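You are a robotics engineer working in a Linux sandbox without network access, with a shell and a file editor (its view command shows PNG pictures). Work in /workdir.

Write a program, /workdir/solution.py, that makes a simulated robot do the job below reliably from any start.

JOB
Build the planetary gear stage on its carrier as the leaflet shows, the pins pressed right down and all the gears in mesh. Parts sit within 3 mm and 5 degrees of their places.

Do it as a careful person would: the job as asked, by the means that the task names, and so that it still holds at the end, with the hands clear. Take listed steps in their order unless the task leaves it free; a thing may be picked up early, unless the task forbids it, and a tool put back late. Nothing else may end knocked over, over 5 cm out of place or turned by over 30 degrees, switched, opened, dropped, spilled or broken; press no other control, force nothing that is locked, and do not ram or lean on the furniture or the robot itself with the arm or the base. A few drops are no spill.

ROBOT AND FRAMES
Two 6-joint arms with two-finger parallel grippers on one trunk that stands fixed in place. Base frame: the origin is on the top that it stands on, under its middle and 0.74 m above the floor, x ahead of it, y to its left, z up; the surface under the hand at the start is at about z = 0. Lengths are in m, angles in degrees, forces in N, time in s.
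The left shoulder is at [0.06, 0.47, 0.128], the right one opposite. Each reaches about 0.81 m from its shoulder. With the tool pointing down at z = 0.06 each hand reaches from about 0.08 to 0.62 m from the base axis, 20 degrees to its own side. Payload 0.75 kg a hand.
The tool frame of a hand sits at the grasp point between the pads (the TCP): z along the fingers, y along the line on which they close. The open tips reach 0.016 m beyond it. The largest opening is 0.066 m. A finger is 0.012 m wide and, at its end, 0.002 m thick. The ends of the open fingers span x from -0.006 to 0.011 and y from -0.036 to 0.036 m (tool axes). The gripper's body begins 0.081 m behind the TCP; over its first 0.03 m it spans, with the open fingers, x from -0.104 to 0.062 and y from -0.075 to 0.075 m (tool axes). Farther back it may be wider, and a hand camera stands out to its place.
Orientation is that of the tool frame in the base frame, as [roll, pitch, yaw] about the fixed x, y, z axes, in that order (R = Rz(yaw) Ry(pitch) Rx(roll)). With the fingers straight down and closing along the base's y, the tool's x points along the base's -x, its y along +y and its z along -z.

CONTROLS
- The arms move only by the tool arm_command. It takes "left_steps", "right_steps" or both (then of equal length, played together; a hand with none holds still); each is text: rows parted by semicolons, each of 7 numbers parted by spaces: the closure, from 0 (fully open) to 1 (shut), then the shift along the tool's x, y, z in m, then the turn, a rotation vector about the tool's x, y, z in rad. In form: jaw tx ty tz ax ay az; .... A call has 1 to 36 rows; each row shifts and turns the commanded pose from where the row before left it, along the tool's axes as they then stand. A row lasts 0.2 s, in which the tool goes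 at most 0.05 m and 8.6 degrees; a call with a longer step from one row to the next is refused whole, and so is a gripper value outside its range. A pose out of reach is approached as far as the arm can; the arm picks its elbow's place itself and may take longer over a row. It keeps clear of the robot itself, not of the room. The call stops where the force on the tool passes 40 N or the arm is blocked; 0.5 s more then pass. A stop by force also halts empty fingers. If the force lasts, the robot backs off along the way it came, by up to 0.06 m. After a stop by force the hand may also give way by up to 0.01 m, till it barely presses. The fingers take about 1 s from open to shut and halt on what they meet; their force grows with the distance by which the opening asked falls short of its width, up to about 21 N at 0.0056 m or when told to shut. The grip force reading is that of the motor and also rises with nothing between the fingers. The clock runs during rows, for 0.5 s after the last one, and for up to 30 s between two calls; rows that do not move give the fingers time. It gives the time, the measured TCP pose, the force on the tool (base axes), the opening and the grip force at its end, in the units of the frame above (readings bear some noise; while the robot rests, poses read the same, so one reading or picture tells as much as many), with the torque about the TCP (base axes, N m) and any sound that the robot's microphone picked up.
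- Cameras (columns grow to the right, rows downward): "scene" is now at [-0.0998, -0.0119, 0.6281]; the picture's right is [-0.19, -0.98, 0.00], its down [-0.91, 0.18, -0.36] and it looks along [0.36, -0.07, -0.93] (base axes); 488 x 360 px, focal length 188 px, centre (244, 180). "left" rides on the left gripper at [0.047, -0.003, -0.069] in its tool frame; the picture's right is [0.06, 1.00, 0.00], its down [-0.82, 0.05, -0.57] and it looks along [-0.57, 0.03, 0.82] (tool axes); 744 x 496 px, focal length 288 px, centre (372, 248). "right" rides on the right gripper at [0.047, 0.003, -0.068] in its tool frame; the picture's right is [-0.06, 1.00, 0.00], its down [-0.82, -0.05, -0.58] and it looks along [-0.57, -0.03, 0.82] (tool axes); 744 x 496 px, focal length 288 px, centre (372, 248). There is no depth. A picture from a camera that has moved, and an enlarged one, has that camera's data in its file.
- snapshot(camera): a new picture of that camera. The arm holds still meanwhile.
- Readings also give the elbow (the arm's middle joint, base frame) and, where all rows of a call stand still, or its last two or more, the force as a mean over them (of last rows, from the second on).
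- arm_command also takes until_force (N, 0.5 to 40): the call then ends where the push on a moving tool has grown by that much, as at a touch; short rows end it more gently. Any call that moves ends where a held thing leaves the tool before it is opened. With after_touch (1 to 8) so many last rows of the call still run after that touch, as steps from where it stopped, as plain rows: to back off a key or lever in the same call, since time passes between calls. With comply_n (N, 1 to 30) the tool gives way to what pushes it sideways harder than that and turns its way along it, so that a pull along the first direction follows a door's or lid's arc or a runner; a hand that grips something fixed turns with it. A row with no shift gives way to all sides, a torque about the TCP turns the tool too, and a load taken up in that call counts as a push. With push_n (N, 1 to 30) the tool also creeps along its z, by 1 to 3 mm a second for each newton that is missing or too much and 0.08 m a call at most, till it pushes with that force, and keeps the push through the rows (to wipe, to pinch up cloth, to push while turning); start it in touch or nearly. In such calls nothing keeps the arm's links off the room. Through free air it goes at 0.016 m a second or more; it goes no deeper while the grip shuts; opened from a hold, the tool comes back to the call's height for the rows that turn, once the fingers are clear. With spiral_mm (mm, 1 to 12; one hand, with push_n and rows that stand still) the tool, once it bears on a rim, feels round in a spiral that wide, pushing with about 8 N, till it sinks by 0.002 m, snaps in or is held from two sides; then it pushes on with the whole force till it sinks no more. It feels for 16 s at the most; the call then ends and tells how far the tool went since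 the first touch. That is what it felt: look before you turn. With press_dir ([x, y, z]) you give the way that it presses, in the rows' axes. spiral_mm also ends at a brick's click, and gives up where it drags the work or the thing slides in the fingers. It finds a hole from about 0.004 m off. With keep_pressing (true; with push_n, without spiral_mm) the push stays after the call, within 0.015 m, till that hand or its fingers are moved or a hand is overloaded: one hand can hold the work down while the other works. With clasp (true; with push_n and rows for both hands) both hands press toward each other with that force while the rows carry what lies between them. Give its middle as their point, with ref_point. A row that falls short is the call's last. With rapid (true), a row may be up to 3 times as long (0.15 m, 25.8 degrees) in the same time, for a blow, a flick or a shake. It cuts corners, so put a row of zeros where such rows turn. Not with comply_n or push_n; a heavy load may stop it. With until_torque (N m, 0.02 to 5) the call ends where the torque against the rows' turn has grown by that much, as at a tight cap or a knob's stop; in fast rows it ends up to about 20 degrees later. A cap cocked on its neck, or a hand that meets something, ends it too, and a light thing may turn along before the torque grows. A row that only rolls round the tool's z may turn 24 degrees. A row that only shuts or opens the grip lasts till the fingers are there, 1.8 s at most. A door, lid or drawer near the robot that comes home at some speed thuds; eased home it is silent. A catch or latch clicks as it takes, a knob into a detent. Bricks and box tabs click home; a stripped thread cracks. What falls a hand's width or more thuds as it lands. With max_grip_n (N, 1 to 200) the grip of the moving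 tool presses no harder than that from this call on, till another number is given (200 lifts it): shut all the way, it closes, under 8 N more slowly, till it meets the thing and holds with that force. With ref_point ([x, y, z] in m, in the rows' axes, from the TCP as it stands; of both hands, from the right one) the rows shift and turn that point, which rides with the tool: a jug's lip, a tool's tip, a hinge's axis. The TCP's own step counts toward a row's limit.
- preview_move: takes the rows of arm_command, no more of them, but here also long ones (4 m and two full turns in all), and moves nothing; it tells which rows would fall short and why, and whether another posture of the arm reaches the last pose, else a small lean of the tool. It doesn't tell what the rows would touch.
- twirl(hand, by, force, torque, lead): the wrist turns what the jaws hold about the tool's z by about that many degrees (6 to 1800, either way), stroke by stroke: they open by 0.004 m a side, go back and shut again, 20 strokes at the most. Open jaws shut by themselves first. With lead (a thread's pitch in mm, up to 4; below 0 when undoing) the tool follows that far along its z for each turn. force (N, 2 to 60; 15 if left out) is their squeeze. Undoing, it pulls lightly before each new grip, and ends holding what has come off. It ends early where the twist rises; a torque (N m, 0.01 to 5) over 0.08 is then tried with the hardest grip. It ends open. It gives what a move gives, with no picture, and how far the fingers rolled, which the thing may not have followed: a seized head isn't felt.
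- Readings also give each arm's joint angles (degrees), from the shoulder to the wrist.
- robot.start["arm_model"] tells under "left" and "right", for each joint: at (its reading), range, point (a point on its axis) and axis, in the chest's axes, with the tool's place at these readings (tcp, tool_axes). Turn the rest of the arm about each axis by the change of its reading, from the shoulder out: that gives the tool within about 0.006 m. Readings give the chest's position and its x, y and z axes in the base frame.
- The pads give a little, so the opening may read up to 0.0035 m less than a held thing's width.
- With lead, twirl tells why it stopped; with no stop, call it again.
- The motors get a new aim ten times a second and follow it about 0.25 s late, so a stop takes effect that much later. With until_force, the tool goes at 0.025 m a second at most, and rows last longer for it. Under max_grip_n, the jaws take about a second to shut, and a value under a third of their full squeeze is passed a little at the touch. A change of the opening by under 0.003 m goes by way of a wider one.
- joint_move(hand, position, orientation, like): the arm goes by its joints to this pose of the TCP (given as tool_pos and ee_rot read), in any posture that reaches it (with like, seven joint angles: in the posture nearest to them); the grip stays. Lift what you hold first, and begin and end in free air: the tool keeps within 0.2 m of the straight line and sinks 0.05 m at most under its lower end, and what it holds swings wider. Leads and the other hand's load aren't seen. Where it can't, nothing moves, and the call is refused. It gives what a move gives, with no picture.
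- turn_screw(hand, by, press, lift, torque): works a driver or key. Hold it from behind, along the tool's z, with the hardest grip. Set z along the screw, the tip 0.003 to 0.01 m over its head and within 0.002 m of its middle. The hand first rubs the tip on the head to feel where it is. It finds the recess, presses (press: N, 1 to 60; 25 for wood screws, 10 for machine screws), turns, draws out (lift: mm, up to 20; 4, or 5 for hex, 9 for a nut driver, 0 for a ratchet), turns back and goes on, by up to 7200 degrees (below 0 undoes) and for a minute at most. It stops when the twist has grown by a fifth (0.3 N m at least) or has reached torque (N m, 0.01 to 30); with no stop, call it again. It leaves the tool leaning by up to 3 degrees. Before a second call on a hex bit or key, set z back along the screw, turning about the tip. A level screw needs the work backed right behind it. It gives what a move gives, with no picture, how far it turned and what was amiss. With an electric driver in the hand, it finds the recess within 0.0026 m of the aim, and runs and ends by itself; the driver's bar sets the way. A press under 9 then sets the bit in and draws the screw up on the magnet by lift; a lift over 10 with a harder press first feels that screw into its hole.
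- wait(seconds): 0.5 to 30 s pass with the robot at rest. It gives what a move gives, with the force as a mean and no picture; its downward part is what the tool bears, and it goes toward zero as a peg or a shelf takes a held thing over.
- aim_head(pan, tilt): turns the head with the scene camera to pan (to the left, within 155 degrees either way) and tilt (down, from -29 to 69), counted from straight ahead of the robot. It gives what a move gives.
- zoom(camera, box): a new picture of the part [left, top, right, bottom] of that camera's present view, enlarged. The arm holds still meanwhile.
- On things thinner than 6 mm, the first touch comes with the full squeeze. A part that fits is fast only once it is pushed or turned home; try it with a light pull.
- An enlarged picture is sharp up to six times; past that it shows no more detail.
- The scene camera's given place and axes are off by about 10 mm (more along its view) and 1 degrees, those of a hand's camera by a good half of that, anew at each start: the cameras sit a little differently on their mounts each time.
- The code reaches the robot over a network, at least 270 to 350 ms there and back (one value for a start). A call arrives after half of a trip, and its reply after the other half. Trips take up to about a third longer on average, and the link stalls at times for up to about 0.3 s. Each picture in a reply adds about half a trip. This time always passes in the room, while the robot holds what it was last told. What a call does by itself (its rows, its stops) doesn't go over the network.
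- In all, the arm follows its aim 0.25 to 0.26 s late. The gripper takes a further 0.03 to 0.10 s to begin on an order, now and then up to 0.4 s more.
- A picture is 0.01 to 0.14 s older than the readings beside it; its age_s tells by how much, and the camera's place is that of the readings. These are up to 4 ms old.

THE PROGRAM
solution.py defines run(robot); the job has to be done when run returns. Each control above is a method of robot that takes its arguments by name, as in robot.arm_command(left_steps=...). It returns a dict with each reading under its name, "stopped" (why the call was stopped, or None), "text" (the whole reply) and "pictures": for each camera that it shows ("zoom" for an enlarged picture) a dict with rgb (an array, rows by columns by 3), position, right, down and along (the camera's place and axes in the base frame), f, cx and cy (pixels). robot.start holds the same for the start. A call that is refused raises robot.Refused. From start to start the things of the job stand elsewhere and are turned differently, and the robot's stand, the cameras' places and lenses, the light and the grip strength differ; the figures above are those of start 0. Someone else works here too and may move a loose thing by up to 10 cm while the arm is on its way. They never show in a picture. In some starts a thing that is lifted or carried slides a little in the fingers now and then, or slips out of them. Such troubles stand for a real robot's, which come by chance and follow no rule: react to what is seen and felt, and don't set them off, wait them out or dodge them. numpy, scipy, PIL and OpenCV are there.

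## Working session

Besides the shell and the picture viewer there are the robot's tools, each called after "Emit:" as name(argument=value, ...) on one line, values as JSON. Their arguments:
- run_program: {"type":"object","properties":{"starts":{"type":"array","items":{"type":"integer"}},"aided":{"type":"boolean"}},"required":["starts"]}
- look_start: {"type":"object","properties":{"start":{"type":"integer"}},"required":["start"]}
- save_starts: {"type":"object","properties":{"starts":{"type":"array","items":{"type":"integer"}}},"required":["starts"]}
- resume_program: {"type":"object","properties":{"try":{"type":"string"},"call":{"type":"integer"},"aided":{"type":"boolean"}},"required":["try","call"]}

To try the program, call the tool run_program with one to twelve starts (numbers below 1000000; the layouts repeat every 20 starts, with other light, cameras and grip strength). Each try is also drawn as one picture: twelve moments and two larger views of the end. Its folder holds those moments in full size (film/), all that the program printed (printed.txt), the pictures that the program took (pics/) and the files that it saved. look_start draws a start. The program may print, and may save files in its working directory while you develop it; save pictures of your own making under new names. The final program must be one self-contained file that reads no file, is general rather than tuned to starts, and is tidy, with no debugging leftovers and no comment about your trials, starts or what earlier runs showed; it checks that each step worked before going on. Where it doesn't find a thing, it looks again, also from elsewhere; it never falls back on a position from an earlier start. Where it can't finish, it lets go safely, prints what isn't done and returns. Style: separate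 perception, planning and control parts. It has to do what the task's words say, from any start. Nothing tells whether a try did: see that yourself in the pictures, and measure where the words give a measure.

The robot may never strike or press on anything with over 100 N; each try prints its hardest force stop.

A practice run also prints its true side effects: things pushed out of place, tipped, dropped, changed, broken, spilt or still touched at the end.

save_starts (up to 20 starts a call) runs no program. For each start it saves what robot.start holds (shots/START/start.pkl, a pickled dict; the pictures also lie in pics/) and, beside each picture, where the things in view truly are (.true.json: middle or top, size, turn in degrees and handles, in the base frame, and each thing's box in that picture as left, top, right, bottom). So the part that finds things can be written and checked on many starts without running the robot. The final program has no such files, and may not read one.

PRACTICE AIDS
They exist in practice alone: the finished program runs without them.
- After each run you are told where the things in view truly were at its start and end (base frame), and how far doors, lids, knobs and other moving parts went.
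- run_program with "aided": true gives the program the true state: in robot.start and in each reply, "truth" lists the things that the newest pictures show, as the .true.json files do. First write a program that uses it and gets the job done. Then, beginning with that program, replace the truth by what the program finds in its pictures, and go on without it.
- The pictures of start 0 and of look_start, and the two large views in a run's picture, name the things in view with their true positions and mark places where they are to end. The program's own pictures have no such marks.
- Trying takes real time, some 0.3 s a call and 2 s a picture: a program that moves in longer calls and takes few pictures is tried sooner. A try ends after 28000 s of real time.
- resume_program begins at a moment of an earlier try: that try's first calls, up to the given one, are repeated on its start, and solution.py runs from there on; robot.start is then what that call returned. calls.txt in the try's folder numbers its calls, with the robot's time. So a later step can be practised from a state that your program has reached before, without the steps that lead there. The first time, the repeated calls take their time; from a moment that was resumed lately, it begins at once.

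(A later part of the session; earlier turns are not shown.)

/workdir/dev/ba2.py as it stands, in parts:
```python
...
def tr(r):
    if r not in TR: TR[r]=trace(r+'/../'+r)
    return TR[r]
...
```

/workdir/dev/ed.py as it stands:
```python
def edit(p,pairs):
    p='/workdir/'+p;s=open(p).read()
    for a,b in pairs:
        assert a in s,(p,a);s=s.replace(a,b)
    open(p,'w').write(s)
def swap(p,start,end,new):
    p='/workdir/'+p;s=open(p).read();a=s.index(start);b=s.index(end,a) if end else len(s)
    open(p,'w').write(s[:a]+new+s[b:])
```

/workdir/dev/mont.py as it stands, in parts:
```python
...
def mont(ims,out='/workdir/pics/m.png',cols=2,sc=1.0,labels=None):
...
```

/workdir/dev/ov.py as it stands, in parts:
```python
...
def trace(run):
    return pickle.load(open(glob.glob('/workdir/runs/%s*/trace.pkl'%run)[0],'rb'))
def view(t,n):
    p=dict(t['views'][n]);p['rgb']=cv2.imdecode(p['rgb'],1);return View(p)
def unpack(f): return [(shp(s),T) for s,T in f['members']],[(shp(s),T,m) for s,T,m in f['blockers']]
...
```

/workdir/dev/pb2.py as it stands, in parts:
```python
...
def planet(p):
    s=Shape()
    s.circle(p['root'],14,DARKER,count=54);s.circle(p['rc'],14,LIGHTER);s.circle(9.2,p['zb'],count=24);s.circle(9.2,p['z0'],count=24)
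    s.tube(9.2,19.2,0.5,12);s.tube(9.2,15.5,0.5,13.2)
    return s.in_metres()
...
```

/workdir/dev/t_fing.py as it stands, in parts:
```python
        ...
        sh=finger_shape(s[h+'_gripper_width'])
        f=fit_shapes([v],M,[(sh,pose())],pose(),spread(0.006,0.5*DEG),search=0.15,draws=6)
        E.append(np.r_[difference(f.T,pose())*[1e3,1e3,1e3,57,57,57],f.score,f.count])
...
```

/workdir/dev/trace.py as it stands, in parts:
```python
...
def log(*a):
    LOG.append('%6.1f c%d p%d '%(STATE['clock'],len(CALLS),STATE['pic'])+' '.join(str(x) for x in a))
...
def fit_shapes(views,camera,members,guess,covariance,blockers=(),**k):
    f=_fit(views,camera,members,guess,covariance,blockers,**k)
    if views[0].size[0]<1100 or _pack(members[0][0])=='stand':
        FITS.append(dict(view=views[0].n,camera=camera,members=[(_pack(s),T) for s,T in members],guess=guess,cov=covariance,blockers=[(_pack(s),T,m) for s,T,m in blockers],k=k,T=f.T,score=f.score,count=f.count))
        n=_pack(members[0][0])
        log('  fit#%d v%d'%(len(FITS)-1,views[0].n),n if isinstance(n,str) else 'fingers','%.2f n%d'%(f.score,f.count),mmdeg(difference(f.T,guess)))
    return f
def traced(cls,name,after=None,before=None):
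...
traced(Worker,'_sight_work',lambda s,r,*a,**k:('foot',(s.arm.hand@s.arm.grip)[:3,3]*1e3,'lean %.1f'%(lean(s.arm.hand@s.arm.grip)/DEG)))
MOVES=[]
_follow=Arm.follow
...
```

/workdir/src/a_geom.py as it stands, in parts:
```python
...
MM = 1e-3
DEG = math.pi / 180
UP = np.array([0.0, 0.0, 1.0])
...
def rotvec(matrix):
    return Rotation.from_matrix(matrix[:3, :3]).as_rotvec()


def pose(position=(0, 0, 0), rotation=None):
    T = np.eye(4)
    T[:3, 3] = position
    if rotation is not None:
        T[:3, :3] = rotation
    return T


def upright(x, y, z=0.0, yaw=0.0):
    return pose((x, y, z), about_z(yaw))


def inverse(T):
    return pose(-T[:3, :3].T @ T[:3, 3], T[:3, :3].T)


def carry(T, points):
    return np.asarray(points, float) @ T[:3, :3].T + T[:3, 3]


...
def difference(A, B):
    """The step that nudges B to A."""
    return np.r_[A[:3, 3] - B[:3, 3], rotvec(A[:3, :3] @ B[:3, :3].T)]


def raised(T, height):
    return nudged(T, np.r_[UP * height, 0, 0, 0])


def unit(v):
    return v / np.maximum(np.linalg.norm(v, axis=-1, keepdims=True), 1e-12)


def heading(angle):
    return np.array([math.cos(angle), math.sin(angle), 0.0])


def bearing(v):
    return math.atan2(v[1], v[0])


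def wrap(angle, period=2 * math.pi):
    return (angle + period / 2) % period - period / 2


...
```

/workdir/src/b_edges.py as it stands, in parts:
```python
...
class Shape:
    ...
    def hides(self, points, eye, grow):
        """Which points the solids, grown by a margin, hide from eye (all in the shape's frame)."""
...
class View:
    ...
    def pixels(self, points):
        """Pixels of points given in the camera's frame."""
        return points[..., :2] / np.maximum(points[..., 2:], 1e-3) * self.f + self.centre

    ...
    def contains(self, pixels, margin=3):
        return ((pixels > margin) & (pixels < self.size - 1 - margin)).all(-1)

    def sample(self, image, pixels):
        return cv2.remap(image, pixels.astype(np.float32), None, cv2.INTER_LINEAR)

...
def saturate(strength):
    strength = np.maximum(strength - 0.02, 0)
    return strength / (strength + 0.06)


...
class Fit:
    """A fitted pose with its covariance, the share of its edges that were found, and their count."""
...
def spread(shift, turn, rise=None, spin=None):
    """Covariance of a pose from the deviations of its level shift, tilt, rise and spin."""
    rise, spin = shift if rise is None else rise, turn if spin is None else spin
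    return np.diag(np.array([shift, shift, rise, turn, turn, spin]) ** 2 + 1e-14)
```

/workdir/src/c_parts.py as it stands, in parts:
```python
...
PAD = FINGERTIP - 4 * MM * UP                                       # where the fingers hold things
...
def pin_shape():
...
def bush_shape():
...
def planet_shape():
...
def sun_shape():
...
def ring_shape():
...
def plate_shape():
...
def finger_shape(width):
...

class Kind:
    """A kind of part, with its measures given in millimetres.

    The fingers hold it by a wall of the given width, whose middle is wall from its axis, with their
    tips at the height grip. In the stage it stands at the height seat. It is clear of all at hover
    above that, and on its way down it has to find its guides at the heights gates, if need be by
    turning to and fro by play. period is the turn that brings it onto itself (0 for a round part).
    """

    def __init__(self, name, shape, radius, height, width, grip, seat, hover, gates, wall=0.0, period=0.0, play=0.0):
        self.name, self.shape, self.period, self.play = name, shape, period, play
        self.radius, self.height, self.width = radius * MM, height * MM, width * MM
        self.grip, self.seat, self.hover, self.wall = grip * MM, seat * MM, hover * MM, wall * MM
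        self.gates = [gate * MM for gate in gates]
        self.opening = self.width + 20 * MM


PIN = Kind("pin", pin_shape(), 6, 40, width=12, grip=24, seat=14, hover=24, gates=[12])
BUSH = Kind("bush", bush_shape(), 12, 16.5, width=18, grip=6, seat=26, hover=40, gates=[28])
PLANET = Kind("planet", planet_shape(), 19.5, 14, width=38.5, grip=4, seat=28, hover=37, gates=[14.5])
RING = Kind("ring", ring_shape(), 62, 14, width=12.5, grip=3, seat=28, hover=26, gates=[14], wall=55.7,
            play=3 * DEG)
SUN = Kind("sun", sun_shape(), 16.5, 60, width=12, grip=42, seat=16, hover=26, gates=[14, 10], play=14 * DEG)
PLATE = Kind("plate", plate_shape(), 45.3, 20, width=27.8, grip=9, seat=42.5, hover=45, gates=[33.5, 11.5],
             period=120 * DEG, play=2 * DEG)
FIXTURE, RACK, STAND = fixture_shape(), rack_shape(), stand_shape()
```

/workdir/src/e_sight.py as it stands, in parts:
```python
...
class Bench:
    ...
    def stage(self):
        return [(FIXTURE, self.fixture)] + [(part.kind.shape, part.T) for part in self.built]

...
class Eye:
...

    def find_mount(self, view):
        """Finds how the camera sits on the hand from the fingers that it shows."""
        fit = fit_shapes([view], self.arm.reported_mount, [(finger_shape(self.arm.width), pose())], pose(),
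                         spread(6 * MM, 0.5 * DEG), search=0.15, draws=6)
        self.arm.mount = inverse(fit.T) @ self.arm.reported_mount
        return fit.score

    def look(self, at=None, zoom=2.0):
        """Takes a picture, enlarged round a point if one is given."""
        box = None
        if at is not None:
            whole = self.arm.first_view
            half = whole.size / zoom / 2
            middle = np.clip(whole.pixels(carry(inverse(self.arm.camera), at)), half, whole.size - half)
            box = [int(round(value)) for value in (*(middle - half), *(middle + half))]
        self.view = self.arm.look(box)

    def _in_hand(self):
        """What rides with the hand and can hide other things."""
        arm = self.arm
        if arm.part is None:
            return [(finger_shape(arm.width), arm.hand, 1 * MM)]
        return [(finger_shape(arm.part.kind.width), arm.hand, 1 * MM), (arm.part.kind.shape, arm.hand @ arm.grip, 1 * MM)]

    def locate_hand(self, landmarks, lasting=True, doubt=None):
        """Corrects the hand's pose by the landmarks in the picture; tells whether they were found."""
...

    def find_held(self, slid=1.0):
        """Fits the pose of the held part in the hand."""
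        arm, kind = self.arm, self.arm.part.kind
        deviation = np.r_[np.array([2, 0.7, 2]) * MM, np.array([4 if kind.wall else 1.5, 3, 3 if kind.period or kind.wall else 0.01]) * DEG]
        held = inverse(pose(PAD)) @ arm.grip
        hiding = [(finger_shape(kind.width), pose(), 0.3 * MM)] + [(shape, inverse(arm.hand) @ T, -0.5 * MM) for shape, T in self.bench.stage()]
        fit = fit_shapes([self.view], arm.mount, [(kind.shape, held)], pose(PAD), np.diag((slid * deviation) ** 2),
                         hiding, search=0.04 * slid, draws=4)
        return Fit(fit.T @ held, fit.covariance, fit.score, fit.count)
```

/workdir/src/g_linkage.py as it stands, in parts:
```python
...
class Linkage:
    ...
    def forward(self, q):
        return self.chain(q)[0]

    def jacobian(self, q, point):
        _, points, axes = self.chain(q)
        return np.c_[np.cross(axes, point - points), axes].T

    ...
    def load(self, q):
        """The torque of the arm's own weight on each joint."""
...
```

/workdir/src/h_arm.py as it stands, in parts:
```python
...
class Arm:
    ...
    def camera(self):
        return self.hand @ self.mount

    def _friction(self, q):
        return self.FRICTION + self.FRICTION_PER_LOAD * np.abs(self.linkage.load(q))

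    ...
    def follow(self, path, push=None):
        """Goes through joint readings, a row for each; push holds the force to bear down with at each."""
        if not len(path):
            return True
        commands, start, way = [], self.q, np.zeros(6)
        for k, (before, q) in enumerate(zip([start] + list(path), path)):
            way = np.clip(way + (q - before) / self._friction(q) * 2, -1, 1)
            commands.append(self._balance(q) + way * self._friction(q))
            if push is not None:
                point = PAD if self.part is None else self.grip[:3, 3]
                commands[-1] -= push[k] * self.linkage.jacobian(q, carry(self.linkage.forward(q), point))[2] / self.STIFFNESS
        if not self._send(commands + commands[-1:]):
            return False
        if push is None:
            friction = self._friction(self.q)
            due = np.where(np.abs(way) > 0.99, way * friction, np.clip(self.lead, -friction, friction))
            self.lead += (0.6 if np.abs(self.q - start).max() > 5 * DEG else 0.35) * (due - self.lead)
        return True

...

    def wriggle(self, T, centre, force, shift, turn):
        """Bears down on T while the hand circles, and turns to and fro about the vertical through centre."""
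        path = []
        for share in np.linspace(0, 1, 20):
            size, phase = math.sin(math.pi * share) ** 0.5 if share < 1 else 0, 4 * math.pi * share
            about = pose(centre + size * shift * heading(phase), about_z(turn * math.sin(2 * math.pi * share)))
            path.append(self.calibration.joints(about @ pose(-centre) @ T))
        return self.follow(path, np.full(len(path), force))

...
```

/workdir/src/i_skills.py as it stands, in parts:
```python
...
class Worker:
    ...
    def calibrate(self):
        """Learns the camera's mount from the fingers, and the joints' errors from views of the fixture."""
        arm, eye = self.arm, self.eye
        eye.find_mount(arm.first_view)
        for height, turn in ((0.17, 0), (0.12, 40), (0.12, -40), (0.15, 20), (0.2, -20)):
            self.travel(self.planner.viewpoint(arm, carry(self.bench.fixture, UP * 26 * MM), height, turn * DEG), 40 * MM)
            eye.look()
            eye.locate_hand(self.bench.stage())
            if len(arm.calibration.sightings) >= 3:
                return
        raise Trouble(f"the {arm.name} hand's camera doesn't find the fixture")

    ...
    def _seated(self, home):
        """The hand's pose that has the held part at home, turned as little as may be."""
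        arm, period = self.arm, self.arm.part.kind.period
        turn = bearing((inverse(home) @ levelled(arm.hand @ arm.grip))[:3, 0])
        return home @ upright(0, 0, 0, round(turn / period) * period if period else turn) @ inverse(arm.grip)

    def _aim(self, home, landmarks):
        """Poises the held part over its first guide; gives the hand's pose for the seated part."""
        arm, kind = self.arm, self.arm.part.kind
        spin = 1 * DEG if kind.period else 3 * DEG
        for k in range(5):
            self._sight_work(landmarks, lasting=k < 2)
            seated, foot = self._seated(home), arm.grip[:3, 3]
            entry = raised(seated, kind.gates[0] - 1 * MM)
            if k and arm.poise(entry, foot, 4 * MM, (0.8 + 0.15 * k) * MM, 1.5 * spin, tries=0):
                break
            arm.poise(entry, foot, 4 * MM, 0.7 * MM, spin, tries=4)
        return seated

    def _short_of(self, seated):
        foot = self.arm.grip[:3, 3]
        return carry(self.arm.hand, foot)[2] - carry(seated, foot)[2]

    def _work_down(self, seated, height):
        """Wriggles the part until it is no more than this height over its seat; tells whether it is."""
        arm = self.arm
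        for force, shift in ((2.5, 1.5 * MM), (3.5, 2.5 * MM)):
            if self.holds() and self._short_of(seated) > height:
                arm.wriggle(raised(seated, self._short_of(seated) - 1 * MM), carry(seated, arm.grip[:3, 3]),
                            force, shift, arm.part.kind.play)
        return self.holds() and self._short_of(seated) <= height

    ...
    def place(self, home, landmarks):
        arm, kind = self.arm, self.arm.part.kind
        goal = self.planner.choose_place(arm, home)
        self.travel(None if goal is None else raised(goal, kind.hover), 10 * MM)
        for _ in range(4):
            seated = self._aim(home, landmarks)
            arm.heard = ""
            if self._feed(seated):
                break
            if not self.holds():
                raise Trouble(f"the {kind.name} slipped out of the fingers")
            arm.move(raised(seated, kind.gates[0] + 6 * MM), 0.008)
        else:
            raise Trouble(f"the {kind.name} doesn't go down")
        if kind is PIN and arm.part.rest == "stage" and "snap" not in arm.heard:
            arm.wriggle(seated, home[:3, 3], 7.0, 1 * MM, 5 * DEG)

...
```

View /workdir/pics/m.png

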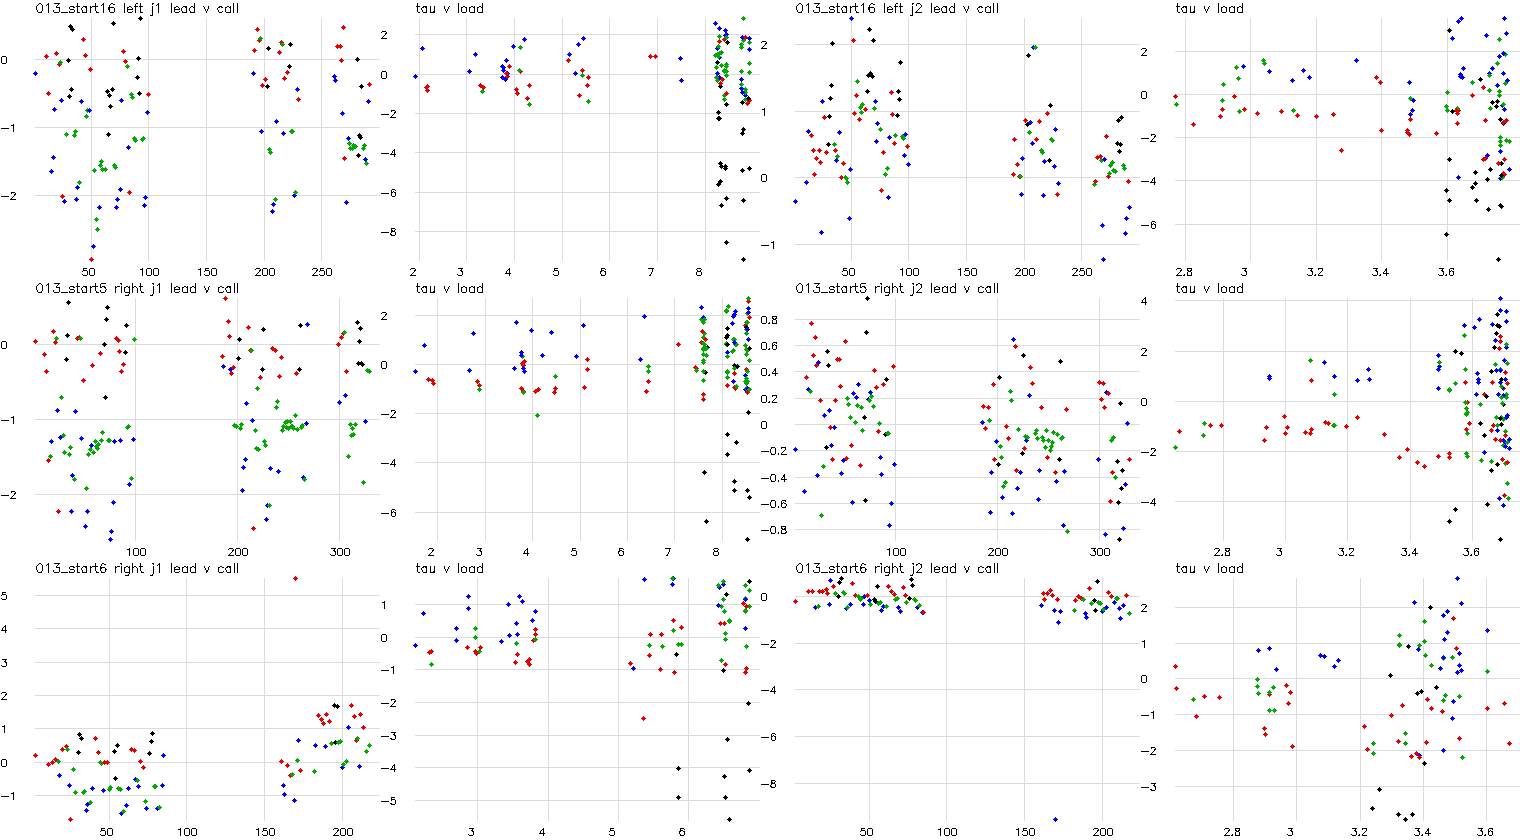

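```bash
cd /workdir/dev; grep -E "fit#.*(sun|ring)" ../runs/013_start5/log.txt ../runs/013_start16/log.txt | cut -c1-120| sed 's/  */ /g' | head -40
```

```text
../runs/013_start5/log.txt: 543.1 c272 p77 fit#108 v68 ring 0.60 n129 [-0.45 1.49 -1.97 0.27 0.01 0. ]
../runs/013_start5/log.txt: 546.1 c274 p78 fit#109 v69 ring 0.55 n76 [-0.87 -1. -0.41 0.21 0.05 -0. ]
../runs/013_start5/log.txt: 556.6 c279 p79 fit#110 v70 ring 0.56 n71 [-0.06 -0.2 -0.62 -3.6 -0.16 -0.14]
../runs/013_start5/log.txt: 561.4 c283 p80 fit#112 v71 ring 0.61 n62 [ 0.11 -0.37 -0.26 2.64 0.29 0.15]
../runs/013_start5/log.txt: 567.5 c288 p81 fit#114 v72 ring 0.59 n64 [-0.01 0.1 -0.13 -0.84 0.18 0. ]
../runs/013_start5/log.txt: 584.6 c296 p82 fit#117 v73 ring 0.55 n121 [-0.18 0.14 -0.52 0.04 0.24 0. ]
../runs/013_start5/log.txt: 602.5 c301 p83 fit#119 v74 sun 0.67 n100 [ 0.08 0.04 -0.23 0. -0.03 -0. ]
../runs/013_start5/log.txt: 605.4 c303 p84 fit#121 v75 sun 0.66 n100 [-0.15 -0.06 -0.11 -0.11 0.2 0. ]
../runs/013_start5/log.txt: 618.9 c308 p85 fit#122 v76 sun 0.64 n84 [ 0.13 0.09 -1.26 0.89 0.31 -0. ]
../runs/013_start5/log.txt: 621.5 c310 p86 fit#124 v77 sun 0.64 n85 [-0.08 0.01 0.12 -0.05 -0.07 0. ]
../runs/013_start5/log.txt: 627.9 c315 p87 fit#126 v78 sun 0.64 n84 [ 0.04 0.01 -0.13 -0.01 -0.06 -0. ]
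../runs/013_start5/log.txt: 630.5 c317 p88 fit#128 v79 sun 0.65 n85 [-0.02 0. 0.02 -0.04 -0.02 -0. ]
../runs/013_start5/log.txt: 658.3 c325 p89 fit#130 v80 sun 0.36 n79 [-1.93 -0. -2.07 -0.75 -0.14 -0. ]
../runs/013_start5/log.txt: 661.9 c327 p90 fit#131 v81 sun 0.37 n89 [ 3.66 0.19 -1.63 -0.94 -2.44 0. ]
../runs/013_start5/log.txt: 665.0 c329 p91 fit#132 v82 sun 0.34 n90 [ 3.27 -0.31 -0.28 0.53 -1.88 -0. ]
../runs/013_start5/log.txt: 667.9 c331 p92 fit#133 v83 sun 0.36 n89 [ 3.54 0.17 -1.37 -0.96 -2.52 0. ]
../runs/013_start16/log.txt: 522.4 c234 p61 fit#91 v57 ring 0.62 n129 [-0.12 -1.26 -2.78 -0.38 -0.04 0. ]
../runs/013_start16/log.txt: 525.4 c236 p62 fit#92 v58 ring 0.56 n79 [ 1.19 0.87 -0.67 -0.21 0.11 0. ]
../runs/013_start16/log.txt: 536.5 c241 p63 fit#93 v59 ring 0.59 n61 [-0.28 -0.07 -1.22 -0.55 0.23 -0.6 ]
../runs/013_start16/log.txt: 541.4 c245 p64 fit#95 v60 ring 0.57 n68 [-0.12 -0.1 -1.07 -3.56 0.59 -0.23]
../runs/013_start16/log.txt: 547.8 c250 p65 fit#97 v61 ring 0.60 n69 [-0.01 0.13 0.01 0.02 0.36 -0.07]
../runs/013_start16/log.txt: 565.3 c258 p66 fit#100 v62 ring 0.57 n135 [ 0.04 0.17 -0.71 0.13 -0.17 -0. ]
../runs/013_start16/log.txt: 588.6 c263 p67 fit#102 v63 sun 0.82 n100 [-0.03 -0.06 -0.13 -0. 0.04 -0. ]
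../runs/013_start16/log.txt: 591.5 c265 p68 fit#104 v64 sun 0.76 n100 [-0.04 0.1 -0.34 0.34 0.07 -0. ]
../runs/013_start16/log.txt: 608.4 c271 p69 fit#105 v65 sun 0.70 n85 [-1.12 0.02 -1.24 -0.24 0.39 0. ]
../runs/013_start16/log.txt: 614.7 c276 p70 fit#107 v66 sun 0.70 n85 [ 0.05 0. -0.22 0.04 -0.13 -0. ]
../runs/013_start16/log.txt: 619.8 c280 p71 fit#109 v67 sun 0.71 n85 [ 0.01 0.01 -0.04 0.03 0.01 -0. ]
../runs/013_start16/log.txt: 643.7 c290 p72 fit#112 v68 sun 0.74 n101 [ 0.22 0.04 -0.53 0.32 -0.02 0. ]
```

```bash
cd /workdir/dev; cat > q2.py <<'E'
from ba2 import *
a,b=tr('013_start5'),tr('013_start16')
mont([view(a,76).rgb,view(a,79).rgb,view(a,72).rgb,view(b,67).rgb],cols=2)
print(view(a,76).size,view(a,76).f)
E
python3 q2.py
```

```text
[744 496] 460.1
```

View /workdir/pics/m.png

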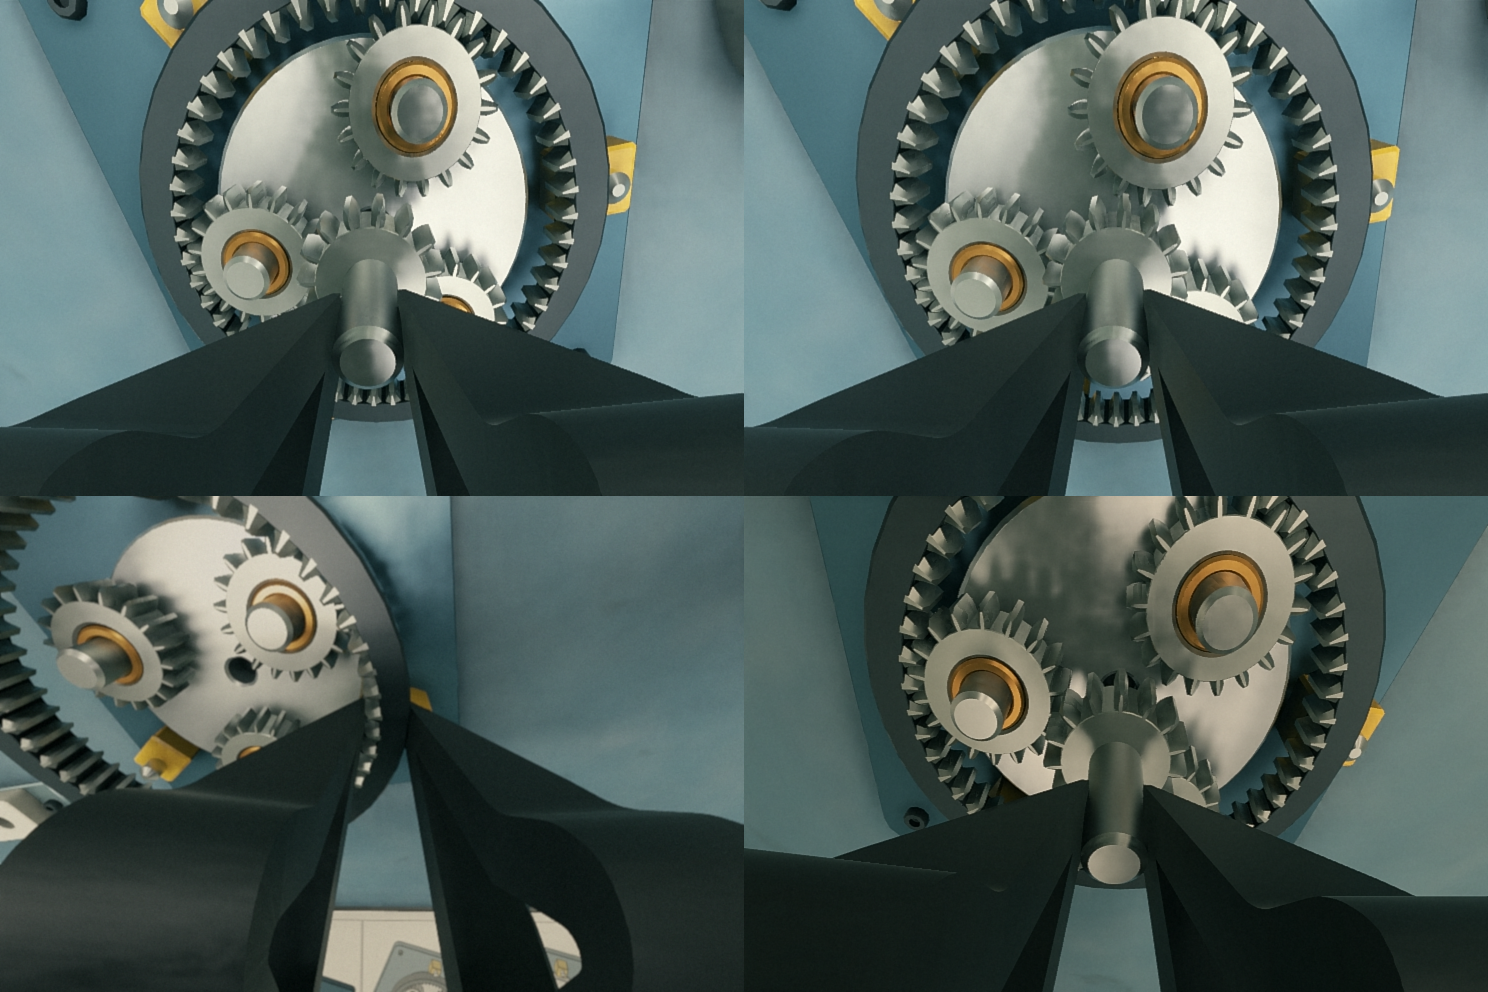

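```bash
cd /workdir/dev; cat > ph.py <<'E'
from ba2 import *
KS={k.name:k for k in(PIN,BUSH,PLANET,RING,SUN,PLATE)}
def gears(r):
    """(view, camera(base frame), name, T, blockers, held) for all stage sightings"""
    t=tr(r);out=[]
    for i,f in enumerate(t['fits']):
        if f['members'][0][0]!='fixture' or len(f['members'])<7: continue
        m,b=unpack(f);v=view(t,f['view']);names=[n for n,_ in f['members']]
        world=[(s,f['T']@T) for s,T in m]
        held=[(n,f['guess'],T) for n,T,_ in f['blockers'] if isinstance(n,str)]
        items=[(n,T,False) for n,(s,T) in zip(names,world) if n in('planet','ring')]+[(n,T,True) for n,_,T in held if n in('planet','ring','sun')]
        allb=[(s,T,0.3*MM) for s,T in world]+b
        for n,T,h in items:
            out.append(dict(r=r,i=i,v=v,cam=f['camera'],name=n,T=T,held=h,fix=world[0][1],blockers=[x for x in allb if not np.allclose(x[1],T)],nb=len(names)))
    return out
def unwrap(d,z,r0,r1,sc=14):
    rs=np.arange(r0,r1,1/sc);rm=(r0+r1)/2;th=np.arange(0,2*math.pi,1/sc/rm)
    P=np.stack([rs[:,None]*np.cos(th),rs[:,None]*np.sin(th),0*rs[:,None]*th+z],-1)*MM
    px=d['v'].pixels(carry(inverse(d['cam'])@d['T'],P));return d['v'].sample(d['v'].rgb,px)
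if __name__=='__main__':
    G=gears('013_start5')+gears('013_start16');ims=[]
    for name,z,r0,r1,sel in(('planet',14,14,21,[-1,-2,-3,-12]),('sun',26,11,18,[0,-1]),('ring',14,48,56,[0,3,-1,-6])):
        D=[d for d in G if d['name']==name]
        for k in sel:
            im=unwrap(D[k],z,r0,r1)
            if name=='ring':
                e=im.astype(float).std(0).mean(1);c=np.convolve(e,np.ones(1500),'valid').argmax();im=im[:,c:c+1500]
            ims.append(im[:,:1500])
    mont(ims,cols=1)
E
python3 ph.py
```

```text
(no output)
```

View /workdir/pics/m.png

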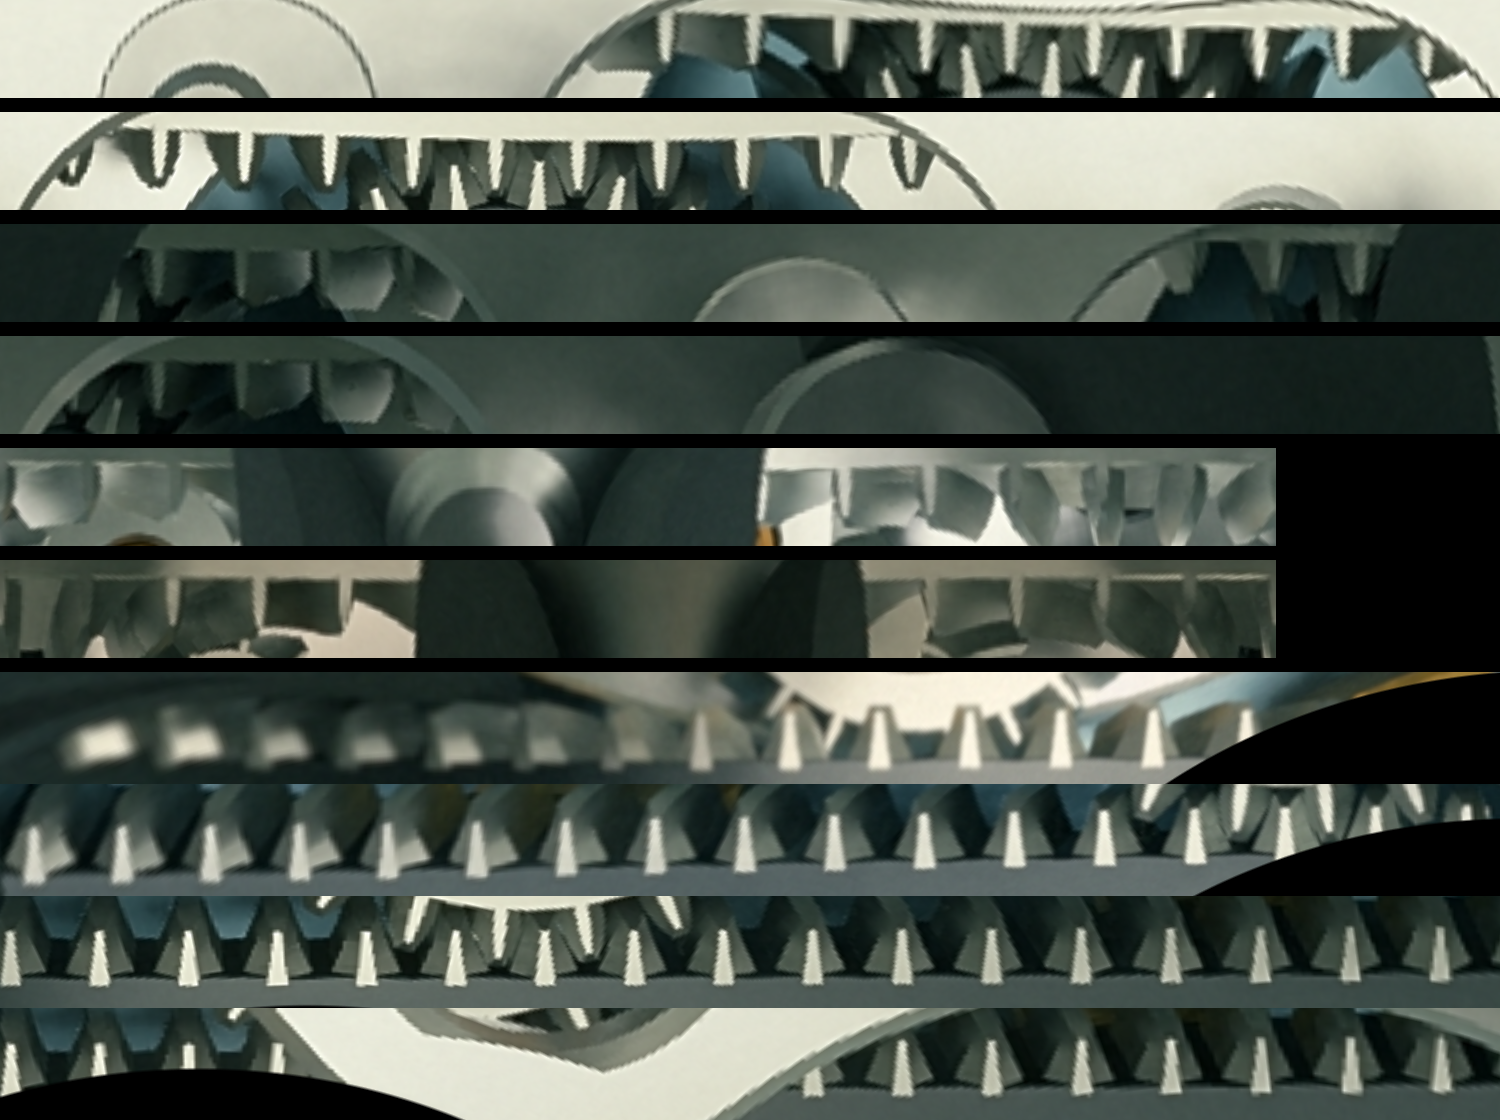

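```bash
cd /workdir/dev; cat > ph2.py <<'E'
from ph import *
RID=dict(planet=(18,14,(16.1,18.6)),sun=(-15,26,(13.1,15.4)),ring=(51,14,(51,53.8)))
def phase(v,camera,T,name,blockers,w=1.0):
    teeth,z,(r0,r1)=RID[name];n=abs(teeth);steps=24
    a=np.arange(n*steps)*2*math.pi/(n*steps);r=np.linspace(r0,r1,4)[:,None]
    P=np.stack([r*np.cos(a),r*np.sin(a),0*r*a+z],-1).reshape(-1,3)*MM
    side=np.cross(UP,unit(P*[1,1,0]))*w*MM
    M=inverse(camera)@T
    px=np.stack([v.pixels(carry(M,P+s*side)) for s in(-1,0,1)])
    ok=v.contains(px).all(0)
    for s,B,m in blockers:
        back=inverse(B);ok&=~s.hides(carry(back@T,P+0.3*MM*UP),(back@camera)[:3,3],m)
    I=np.log(v.sample(v.channels[...,0],px))
    ridge=saturate(I[1]-np.maximum(I[0],I[2]))*ok
    fold=ridge.reshape(-1,steps).sum(0)
    c=fold@np.exp(1j*np.sign(teeth)*np.arange(steps)*2*math.pi/steps)
    return c/4,ok.sum()/steps/4,fold
for r in('013_start5','013_start16','013_start6'):
    last=None;line=''
    for d in gears(r):
        c,n,fold=phase(d['v'],d['cam'],d['T'],d['name'],d['blockers']+[(KS[d['name']].shape,d['T'],-0.5*MM)])
        yaw=bearing((inverse(d['fix'])@d['T'])[:3,0]);t=RID[d['name']][0]
        psi=np.angle(c)+t*yaw+(math.pi if d['name']=='planet' else 0)
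        if d['i']!=last: print(line);line='%s %d:'%(r[4:],d['i']);last=d['i']
        line+='  %s%s %4.0f (%.0f/%.0f)'%(d['name'][:2],'*' if d['held'] else '',wrap(psi)/DEG,abs(c),n)
    print(line)
E
python3 ph2.py
```

```text
start5 77:  pl* -140 (26/18)
start5 79:  pl* -136 (25/18)
start5 81:  pl* -138 (27/18)
start5 87:  pl  nan (nan/4)  pl*   -6 (23/18)
start5 89:  pl  nan (nan/4)  pl*   -7 (28/18)
start5 91:  pl  nan (nan/4)  pl*   -6 (29/18)
start5 92:  pl  nan (nan/8)
start5 97:  pl -107 (5/4)  pl  -12 (31/13)  pl*  -60 (22/18)
start5 99:  pl  -96 (5/3)  pl  -12 (29/16)  pl*  -55 (21/18)
start5 101:  pl  -91 (4/2)  pl  -14 (29/16)  pl*  -56 (22/18)
start5 103:  pl  -89 (4/2)  pl  -15 (28/16)  pl*  -53 (21/18)
start5 105:  pl  -95 (5/3)  pl  -16 (29/16)  pl*  -62 (22/18)
start5 106:  pl -115 (22/10)  pl  -10 (40/17)
start5 111:  pl -124 (10/4)  pl   -5 (11/12)  pl  -38 (35/16)  ri*  nan (nan/16)
start5 113:  pl -113 (8/4)  pl  -10 (11/11)  pl  -44 (34/16)  ri*  nan (nan/14)
start5 115:  pl -121 (8/4)  pl   -3 (11/11)  pl  -41 (34/16)  ri*  nan (nan/15)
start5 116:  pl  146 (1/0)  pl   30 (24/18)  pl  -13 (40/16)
start5 123:  pl  120 (17/11)  pl   48 (11/4)  pl  -18 (24/18)  ri  nan (nan/31)  su* -142 (4/8)
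start5 125:  pl  114 (17/10)  pl   42 (8/3)  pl  nan (nan/16)  ri  nan (nan/29)  su*  168 (4/8)
start5 127:  pl  118 (18/10)  pl   41 (7/3)  pl  nan (nan/16)  ri  nan (nan/29)  su* -172 (5/8)
start5 129:  pl  117 (19/10)  pl   44 (8/3)  pl  nan (nan/16)  ri  nan (nan/29)  su*  174 (6/8)

start16 70:  pl*  177 (18/18)
start16 72:  pl* -180 (17/18)
start16 78:  pl  nan (nan/9)  pl* -105 (21/18)
start16 80:  pl  nan (nan/9)  pl* -116 (24/18)
start16 81:  pl  nan (nan/10)
start16 86:  pl  164 (12/5)  pl -107 (37/14)  pl*   15 (26/18)
start16 88:  pl  156 (6/3)  pl -102 (36/16)  pl*    8 (27/18)
start16 89:  pl  136 (18/8)  pl -106 (43/17)
start16 94:  pl  180 (0/0)  pl  -86 (10/10)  pl   11 (44/16)  ri*  nan (nan/14)
start16 96:  pl -180 (0/0)  pl -100 (12/11)  pl   12 (36/15)  ri*  nan (nan/15)
start16 98:  pl  180 (0/0)  pl -111 (13/11)  pl   11 (36/16)  ri*  nan (nan/15)
start16 99:  pl   93 (10/5)  pl  -30 (34/18)  pl  -21 (42/16)
start16 106:  pl   61 (27/14)  pl  -23 (9/3)  pl  -20 (31/18)  ri  nan (nan/26)  su*  168 (15/9)
start16 108:  pl   62 (31/15)  pl  -26 (5/2)  pl  -17 (30/18)  ri  nan (nan/25)  su*  177 (17/9)
start16 110:  pl   66 (33/15)  pl  -25 (6/2)  pl  nan (nan/17)  ri  nan (nan/25)  su* -176 (19/9)
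start16 111:  pl  110 (33/18)  pl   76 (30/18)  pl  nan (nan/17)  ri  nan (nan/35)
start16 116:  pl   44 (1/1)  pl  134 (1/0)  pl -180 (0/0)  ri  nan (nan/18)
start16 118:  pl   58 (5/3)  pl  nan (nan/2)  pl -180 (0/0)  ri  nan (nan/19)
start16 120:  pl   70 (4/3)  pl  nan (nan/2)  pl -180 (0/0)  ri  nan (nan/19)
start16 122:  pl   76 (5/3)  pl  nan (nan/2)  pl  180 (0/0)  ri  nan (nan/18)
start16 124:  pl   77 (4/2)  pl  nan (nan/2)  pl  180 (0/0)  ri  nan (nan/18)
start16 125:  pl   91 (7/14)  pl  102 (17/18)  pl  100 (17/18)  ri  117 (95/44)

start6 69:  pl*  -53 (31/18)
start6 71:  pl*  -57 (35/18)/workdir/dev/ph2.py:13: RuntimeWarning: divide by zero encountered in log
  I=np.log(v.sample(v.channels[...,0],px))
/workdir/dev/ph2.py:14: RuntimeWarning: invalid value encountered in subtract
  ridge=saturate(I[1]-np.maximum(I[0],I[2]))*ok
/workdir/src/b_edges.py:155: RuntimeWarning: invalid value encountered in divide
  return strength / (strength + 0.06)
```

```bash
cd /workdir/dev; cat > e1.py <<'E'
from ed import *
swap('src/c_parts.py','class Kind:','FIXTURE, RACK, STAND','''class Teeth:
    """The flat ridges at the height z on a gear's tooth ends, between two radii.

    A gear's phase is count times its turn on the carrier, plus offset. Gears of like phase mesh.
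    """

    def __init__(self, count, z, inner, outer, offset=0.0):
        angles = np.linspace(0, 2 * math.pi, 24 * abs(count), endpoint=False)
        self.count = count
        self.points = np.array([r * heading(a) + z * UP for r in np.linspace(inner, outer, 4) for a in angles]) * MM
        self.phases = np.tile(count * angles + offset, 4)


class Kind:
    """A kind of part, with its measures given in millimetres.

    The fingers hold it by a wall of the given width, whose middle is wall from its axis, with their
    tips at the height grip. In the stage it stands at the height seat. It is clear of all at hover
    above that, and on its way down it has to find its guides at the heights gates, turned right
    within play. period is the turn that brings it onto itself (0 for a round part).
    """

    def __init__(self, name, shape, radius, height, width, grip, seat, hover, gates, play, wall=0.0, period=0.0,
                 teeth=None):
        self.name, self.shape, self.period, self.play, self.teeth = name, shape, period, play, teeth
        self.radius, self.height, self.width = radius * MM, height * MM, width * MM
        self.grip, self.seat, self.hover, self.wall = grip * MM, seat * MM, hover * MM, wall * MM
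        self.gates = [gate * MM for gate in gates]
        self.opening = self.width + 20 * MM


PIN = Kind("pin", pin_shape(), 6, 40, width=12, grip=24, seat=14, hover=24, gates=[12], play=4 * DEG)
BUSH = Kind("bush", bush_shape(), 12, 16.5, width=18, grip=6, seat=26, hover=40, gates=[28], play=4 * DEG)
PLANET = Kind("planet", planet_shape(), 19.5, 14, width=38.5, grip=4, seat=28, hover=37, gates=[14.5], play=3 * DEG,
              teeth=Teeth(18, 14, 16.1, 18.6, math.pi))
RING = Kind("ring", ring_shape(), 62, 14, width=12.5, grip=3, seat=28, hover=26, gates=[14], play=1.2 * DEG,
            wall=55.7, teeth=Teeth(51, 14, 51, 53.8))
SUN = Kind("sun", sun_shape(), 16.5, 60, width=12, grip=42, seat=16, hover=26, gates=[14, 10], play=3 * DEG,
           teeth=Teeth(-15, 26, 13.1, 15.4))
PLATE = Kind("plate", plate_shape(), 45.3, 20, width=27.8, grip=9, seat=42.5, hover=45, gates=[33.5, 11.5],
             play=1.2 * DEG, period=120 * DEG)
''')
swap('src/e_sight.py','    def find_mount','    def look','''    def find_mount(self, view):
        """Finds how the camera sits on the hand from the fingers that it shows; tells whether it did."""
        arm = self.arm
        fit = fit_shapes([view], arm.reported_mount, [(finger_shape(arm.width), pose())], pose(),
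                         spread(9 * MM, 0.5 * DEG), search=0.15, draws=24)
        if fit.score > 0.6:
            arm.mount = inverse(fit.T) @ arm.reported_mount
        return fit.score > 0.6

''')
swap('src/e_sight.py','    def find_held',None,'''    def find_held(self):
        """Fits the pose of the held part in the hand; it may have slid or swung between the fingers."""
        arm, kind = self.arm, self.arm.part.kind
        hiding = [(finger_shape(kind.width), pose(), 0.3 * MM)]
        hiding += [(shape, inverse(arm.hand) @ T, -0.5 * MM) for shape, T in self.bench.stage()]

        def fit_near(grip, slid, draws):
            shift = np.array([2 * slid, 0.7, 2 * slid]) * MM
            turn = np.array([4 if kind.wall else 1.5, 3 * slid, 3 * slid if kind.period or kind.wall else 0.01]) * DEG
            held = inverse(pose(PAD)) @ grip
            fit = fit_shapes([self.view], arm.mount, [(kind.shape, held)], pose(PAD), np.diag(np.r_[shift, turn] ** 2),
                             hiding, search=0.04 * slid, draws=draws)
            return Fit(fit.T @ held, fit.covariance, fit.score, fit.count)

        near, far = fit_near(arm.grip, 1, 4), fit_near(fit_near(arm.grip, 3, 20).T, 1, 0)
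        return far if far.score > near.score + 0.05 and far.count > 0.6 * near.count else near

    def tooth_phase(self, kind, T):
        """The phase of a gear at T, as a complex number that is the nearer to length 1 the clearer it is."""
        view, camera, points = self.view, self.arm.camera, carry(T, kind.teeth.points)
        aside = np.cross(T[:3, 2], unit(points - T[:3, 3])) * MM
        pixels = np.stack([view.pixels(carry(inverse(camera), points + side * aside)) for side in (-1, 0, 1)])
        seen = view.contains(pixels).all(0)
        for shape, place, *_ in self._in_hand() + self.bench.stage():
            back = inverse(place)
            seen &= ~shape.hides(carry(back, points + 0.5 * MM * UP), (back @ camera)[:3, 3], 0)
        left, middle, right = np.log(view.sample(view.channels[..., 0], pixels) + 1)
        total = (saturate(middle - np.maximum(left, right)) * seen) @ np.exp(1j * kind.teeth.phases)
        turn = bearing((inverse(self.bench.fixture) @ T)[:3, 0])
        return total / (abs(total) + 12) * np.exp(1j * kind.teeth.count * turn)

    def turn_to_mesh(self):
        """How far the held part has to turn for its teeth to suit the planets in the stage."""
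        arm, kind = self.arm, self.arm.part.kind
        planets = [part for part in self.bench.built if part.kind is PLANET]
        if not (kind.teeth and planets):
            return 0.0
        wanted = sum(self.tooth_phase(PLANET, planet.T) for planet in planets)
        return float(np.angle(wanted * np.conj(self.tooth_phase(kind, arm.hand @ arm.grip)))) / kind.teeth.count
''')
edit('src/h_arm.py',[('''            way = np.clip(way + (q - before) / self._friction(q) * 2, -1, 1)
''','''            way = np.clip(way + (q - before) / self._friction(q) * 2, -1, 1)
            way[1] = way[1] if push is None else 1
''')])
swap('src/h_arm.py','    def wriggle','    def look','''    def wriggle(self, T, point, force, shift, turn):
        """Bears down while the wrist takes a point of the hand round its place at T, and turns it to and fro."""
        hand = self.hand
        error = np.r_[carry(T, point) - carry(hand, point), rotvec(T @ inverse(hand))]
        slopes = self.linkage.jacobian(self.q, carry(self.linkage.forward(self.q), point))[:, 3:]
        weights = np.array([1 / (0.3 * MM), 1 / (0.3 * MM), 0, 1 / DEG, 1 / DEG, 1 / DEG])
        gain = np.linalg.pinv(slopes * weights[:, None]) * weights
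        path = []
        for share in np.linspace(0, 1, 20):
            circle = shift * math.sqrt(math.sin(math.pi * share)) * heading(4 * math.pi * share)
            path.append(self.q + np.r_[0, 0, 0, gain @ (error + np.r_[circle, 0, 0, turn * math.sin(2 * math.pi * share)])])
        return self.follow(path, force * np.minimum(np.linspace(0.25, 5, len(path)), 1))

''')
edit('src/i_skills.py',[('''        eye.find_mount(arm.first_view)
        for height, turn in ((0.17, 0), (0.12, 40), (0.12, -40), (0.15, 20), (0.2, -20)):
''','''        mounted = eye.find_mount(arm.first_view)
        for height, turn in ((0.17, 0), (0.12, 40), (0.12, -40), (0.15, 20), (0.2, -20), (0.15, -30), (0.1, 0)):
'''),('''            eye.locate_hand(self.bench.stage())
            if len''','''            mounted = mounted or eye.find_mount(eye.view)
            if mounted:
                eye.locate_hand(self.bench.stage())
            if len'''),
('''        return home @ upright(0, 0, 0, round(turn / period) * period if period else turn) @ inverse(arm.grip)
''','''        turn = round(turn / period) * period if period else turn + self.eye.turn_to_mesh()
        return home @ upright(0, 0, 0, turn) @ inverse(arm.grip)
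'''),
('''        spin = 1 * DEG if kind.period else 3 * DEG
''',''),('1.5 * spin, tries=0','1.2 * kind.play, tries=0'),('0.7 * MM, spin, tries=4','0.7 * MM, 0.7 * kind.play, tries=4'),
('''                arm.wriggle(raised(seated, self._short_of(seated) - 1 * MM), carry(seated, arm.grip[:3, 3]),
                            force, shift, arm.part.kind.play)
''','''                arm.wriggle(seated, arm.grip[:3, 3], force, shift, 1.5 * arm.part.kind.play)
'''),('((2.5, 1.5 * MM), (3.5, 2.5 * MM))','((2.0, 1.2 * MM), (3.0, 2.0 * MM))'),
('arm.wriggle(seated, home[:3, 3], 7.0, 1 * MM, 5 * DEG)','arm.wriggle(seated, arm.grip[:3, 3], 7.0, 1 * MM, 5 * DEG)')])
edit('dev/trace.py',[("MOVES=[]","traced(Eye,'turn_to_mesh',lambda s,r:'%.1f'%(r/DEG))\ntraced(Eye,'tooth_phase',lambda s,r,k,T:'%s %.0f %.2f'%(k.name,np.angle(r)/DEG,abs(r)))\nMOVES=[]")])
E
python3 e1.py; cat > q4.py <<'E'
from ba2 import *
g3=load('a_','b_','c_','e_')
import types
for r,ids in(('013_start5',[128,130,131,133,110,112,114]),('013_start6',None),('013_start16',[9,19,93,95,97,105])):
    t=tr(r)
    if ids is None: ids=[i for i,f in enumerate(t['fits']) if f['members'][0][0]=='planet' and f['camera'][2,3]<0][-2:]
    for i in ids:
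        f=t['fits'][i];m,b=unpack(f);kind={k.name:k for k in(g3['PIN'],g3['PLANET'],g3['RING'],g3['SUN'])}[f['members'][0][0]]
        arm=types.SimpleNamespace(part=types.SimpleNamespace(kind=kind),hand=pose(),mount=f['camera'],grip=pose(PAD)@m[0][1])
        bench=types.SimpleNamespace(stage=lambda:[(s,T) for s,T,_ in b[1:]])
        e=g3['Eye'](arm,bench);e.view=view(t,f['view']);t0=time.time();x=e.find_held()
        print(r,i,kind.name,'%.2f -> %.2f n%d'%(f['score'],x.score,x.count),difference(x.T,arm.grip)*[1e3,1e3,1e3,57,57,57],'%.1fs'%(time.time()-t0))
E
python3 q4.py; sed -i 's/spread(0.006,0.5\*DEG),search=0.15,draws=6/spread(0.009,0.5*DEG),search=0.15,draws=24/' t_fing.py; python3 t_fing.py | head -2
```

```text
013_start5 128 sun 0.65 -> 0.65 n85 [-0.04  0.03  0.02 -0.04 -0.02 -0.  ] 2.0s
013_start5 130 sun 0.36 -> 0.59 n80 [ -6.97   0.56  -2.16  -0.66 -10.55  -0.  ] 1.9s
013_start5 131 sun 0.37 -> 0.61 n80 [ -7.05   0.51  -2.3   -0.6  -10.68  -0.  ] 1.9s
013_start5 133 sun 0.36 -> 0.62 n80 [ -7.08   0.58  -2.36  -0.67 -10.75  -0.  ] 1.9s
013_start5 110 ring 0.56 -> 0.61 n62 [ 0.22 -0.43 -0.17 -1.04  0.3  -0.13] 1.6s
013_start5 112 ring 0.61 -> 0.61 n62 [ 0.3  -0.75 -2.82  2.62  0.29  0.15] 1.8s
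013_start5 114 ring 0.59 -> 0.59 n64 [ 0.02  0.21  0.69 -0.83  0.18  0.  ] 1.6s
013_start6 78 planet 0.16 -> 0.44 n126 [ 8.38  0.04 -0.04 -0.25  0.41 -0.  ] 2.6s
013_start6 79 planet 0.17 -> 0.44 n126 [ 8.32  0.06  0.03 -0.31  0.3   0.  ] 2.5s
013_start16 9 pin 0.77 -> 0.77 n80 [-0.99  0.47 -0.77 -0.7   0.06  0.  ] 1.9s
013_start16 19 pin 0.71 -> 0.71 n80 [ 0.25  0.38  0.19 -0.73  0.56 -0.  ] 1.9s
013_start16 93 ring 0.59 -> 0.59 n61 [-0.84 -0.   -0.68 -0.54  0.23 -0.6 ] 2.0s
013_start16 95 ring 0.57 -> 0.57 n68 [-0.27  0.39  2.39 -3.55  0.59 -0.23] 1.7s
013_start16 97 ring 0.60 -> 0.60 n69 [-0.02  0.13 -0.01  0.02  0.36 -0.07] 1.4s
013_start16 105 sun 0.70 -> 0.70 n85 [-0.8   0.21 -1.3  -0.24  0.39  0.  ] 1.8s
[  0.32   0.18  -0.61  -0.02  -0.06   0.03   0.89 132.  ] [6.7  3.82 5.91 0.35 0.29 0.31 0.05 0.  ] [-12.75 -10.45 -11.6   -0.73  -0.92  -0.65   0.62 132.  ] 74.96124219894409Traceback (most recent call last):
  File "/workdir/dev/t_fing.py", line 18, in <module>
    L=Linkage([0.06,-0.47,0.128])
      ^^^^^^^
NameError: name 'Linkage' is not defined
```

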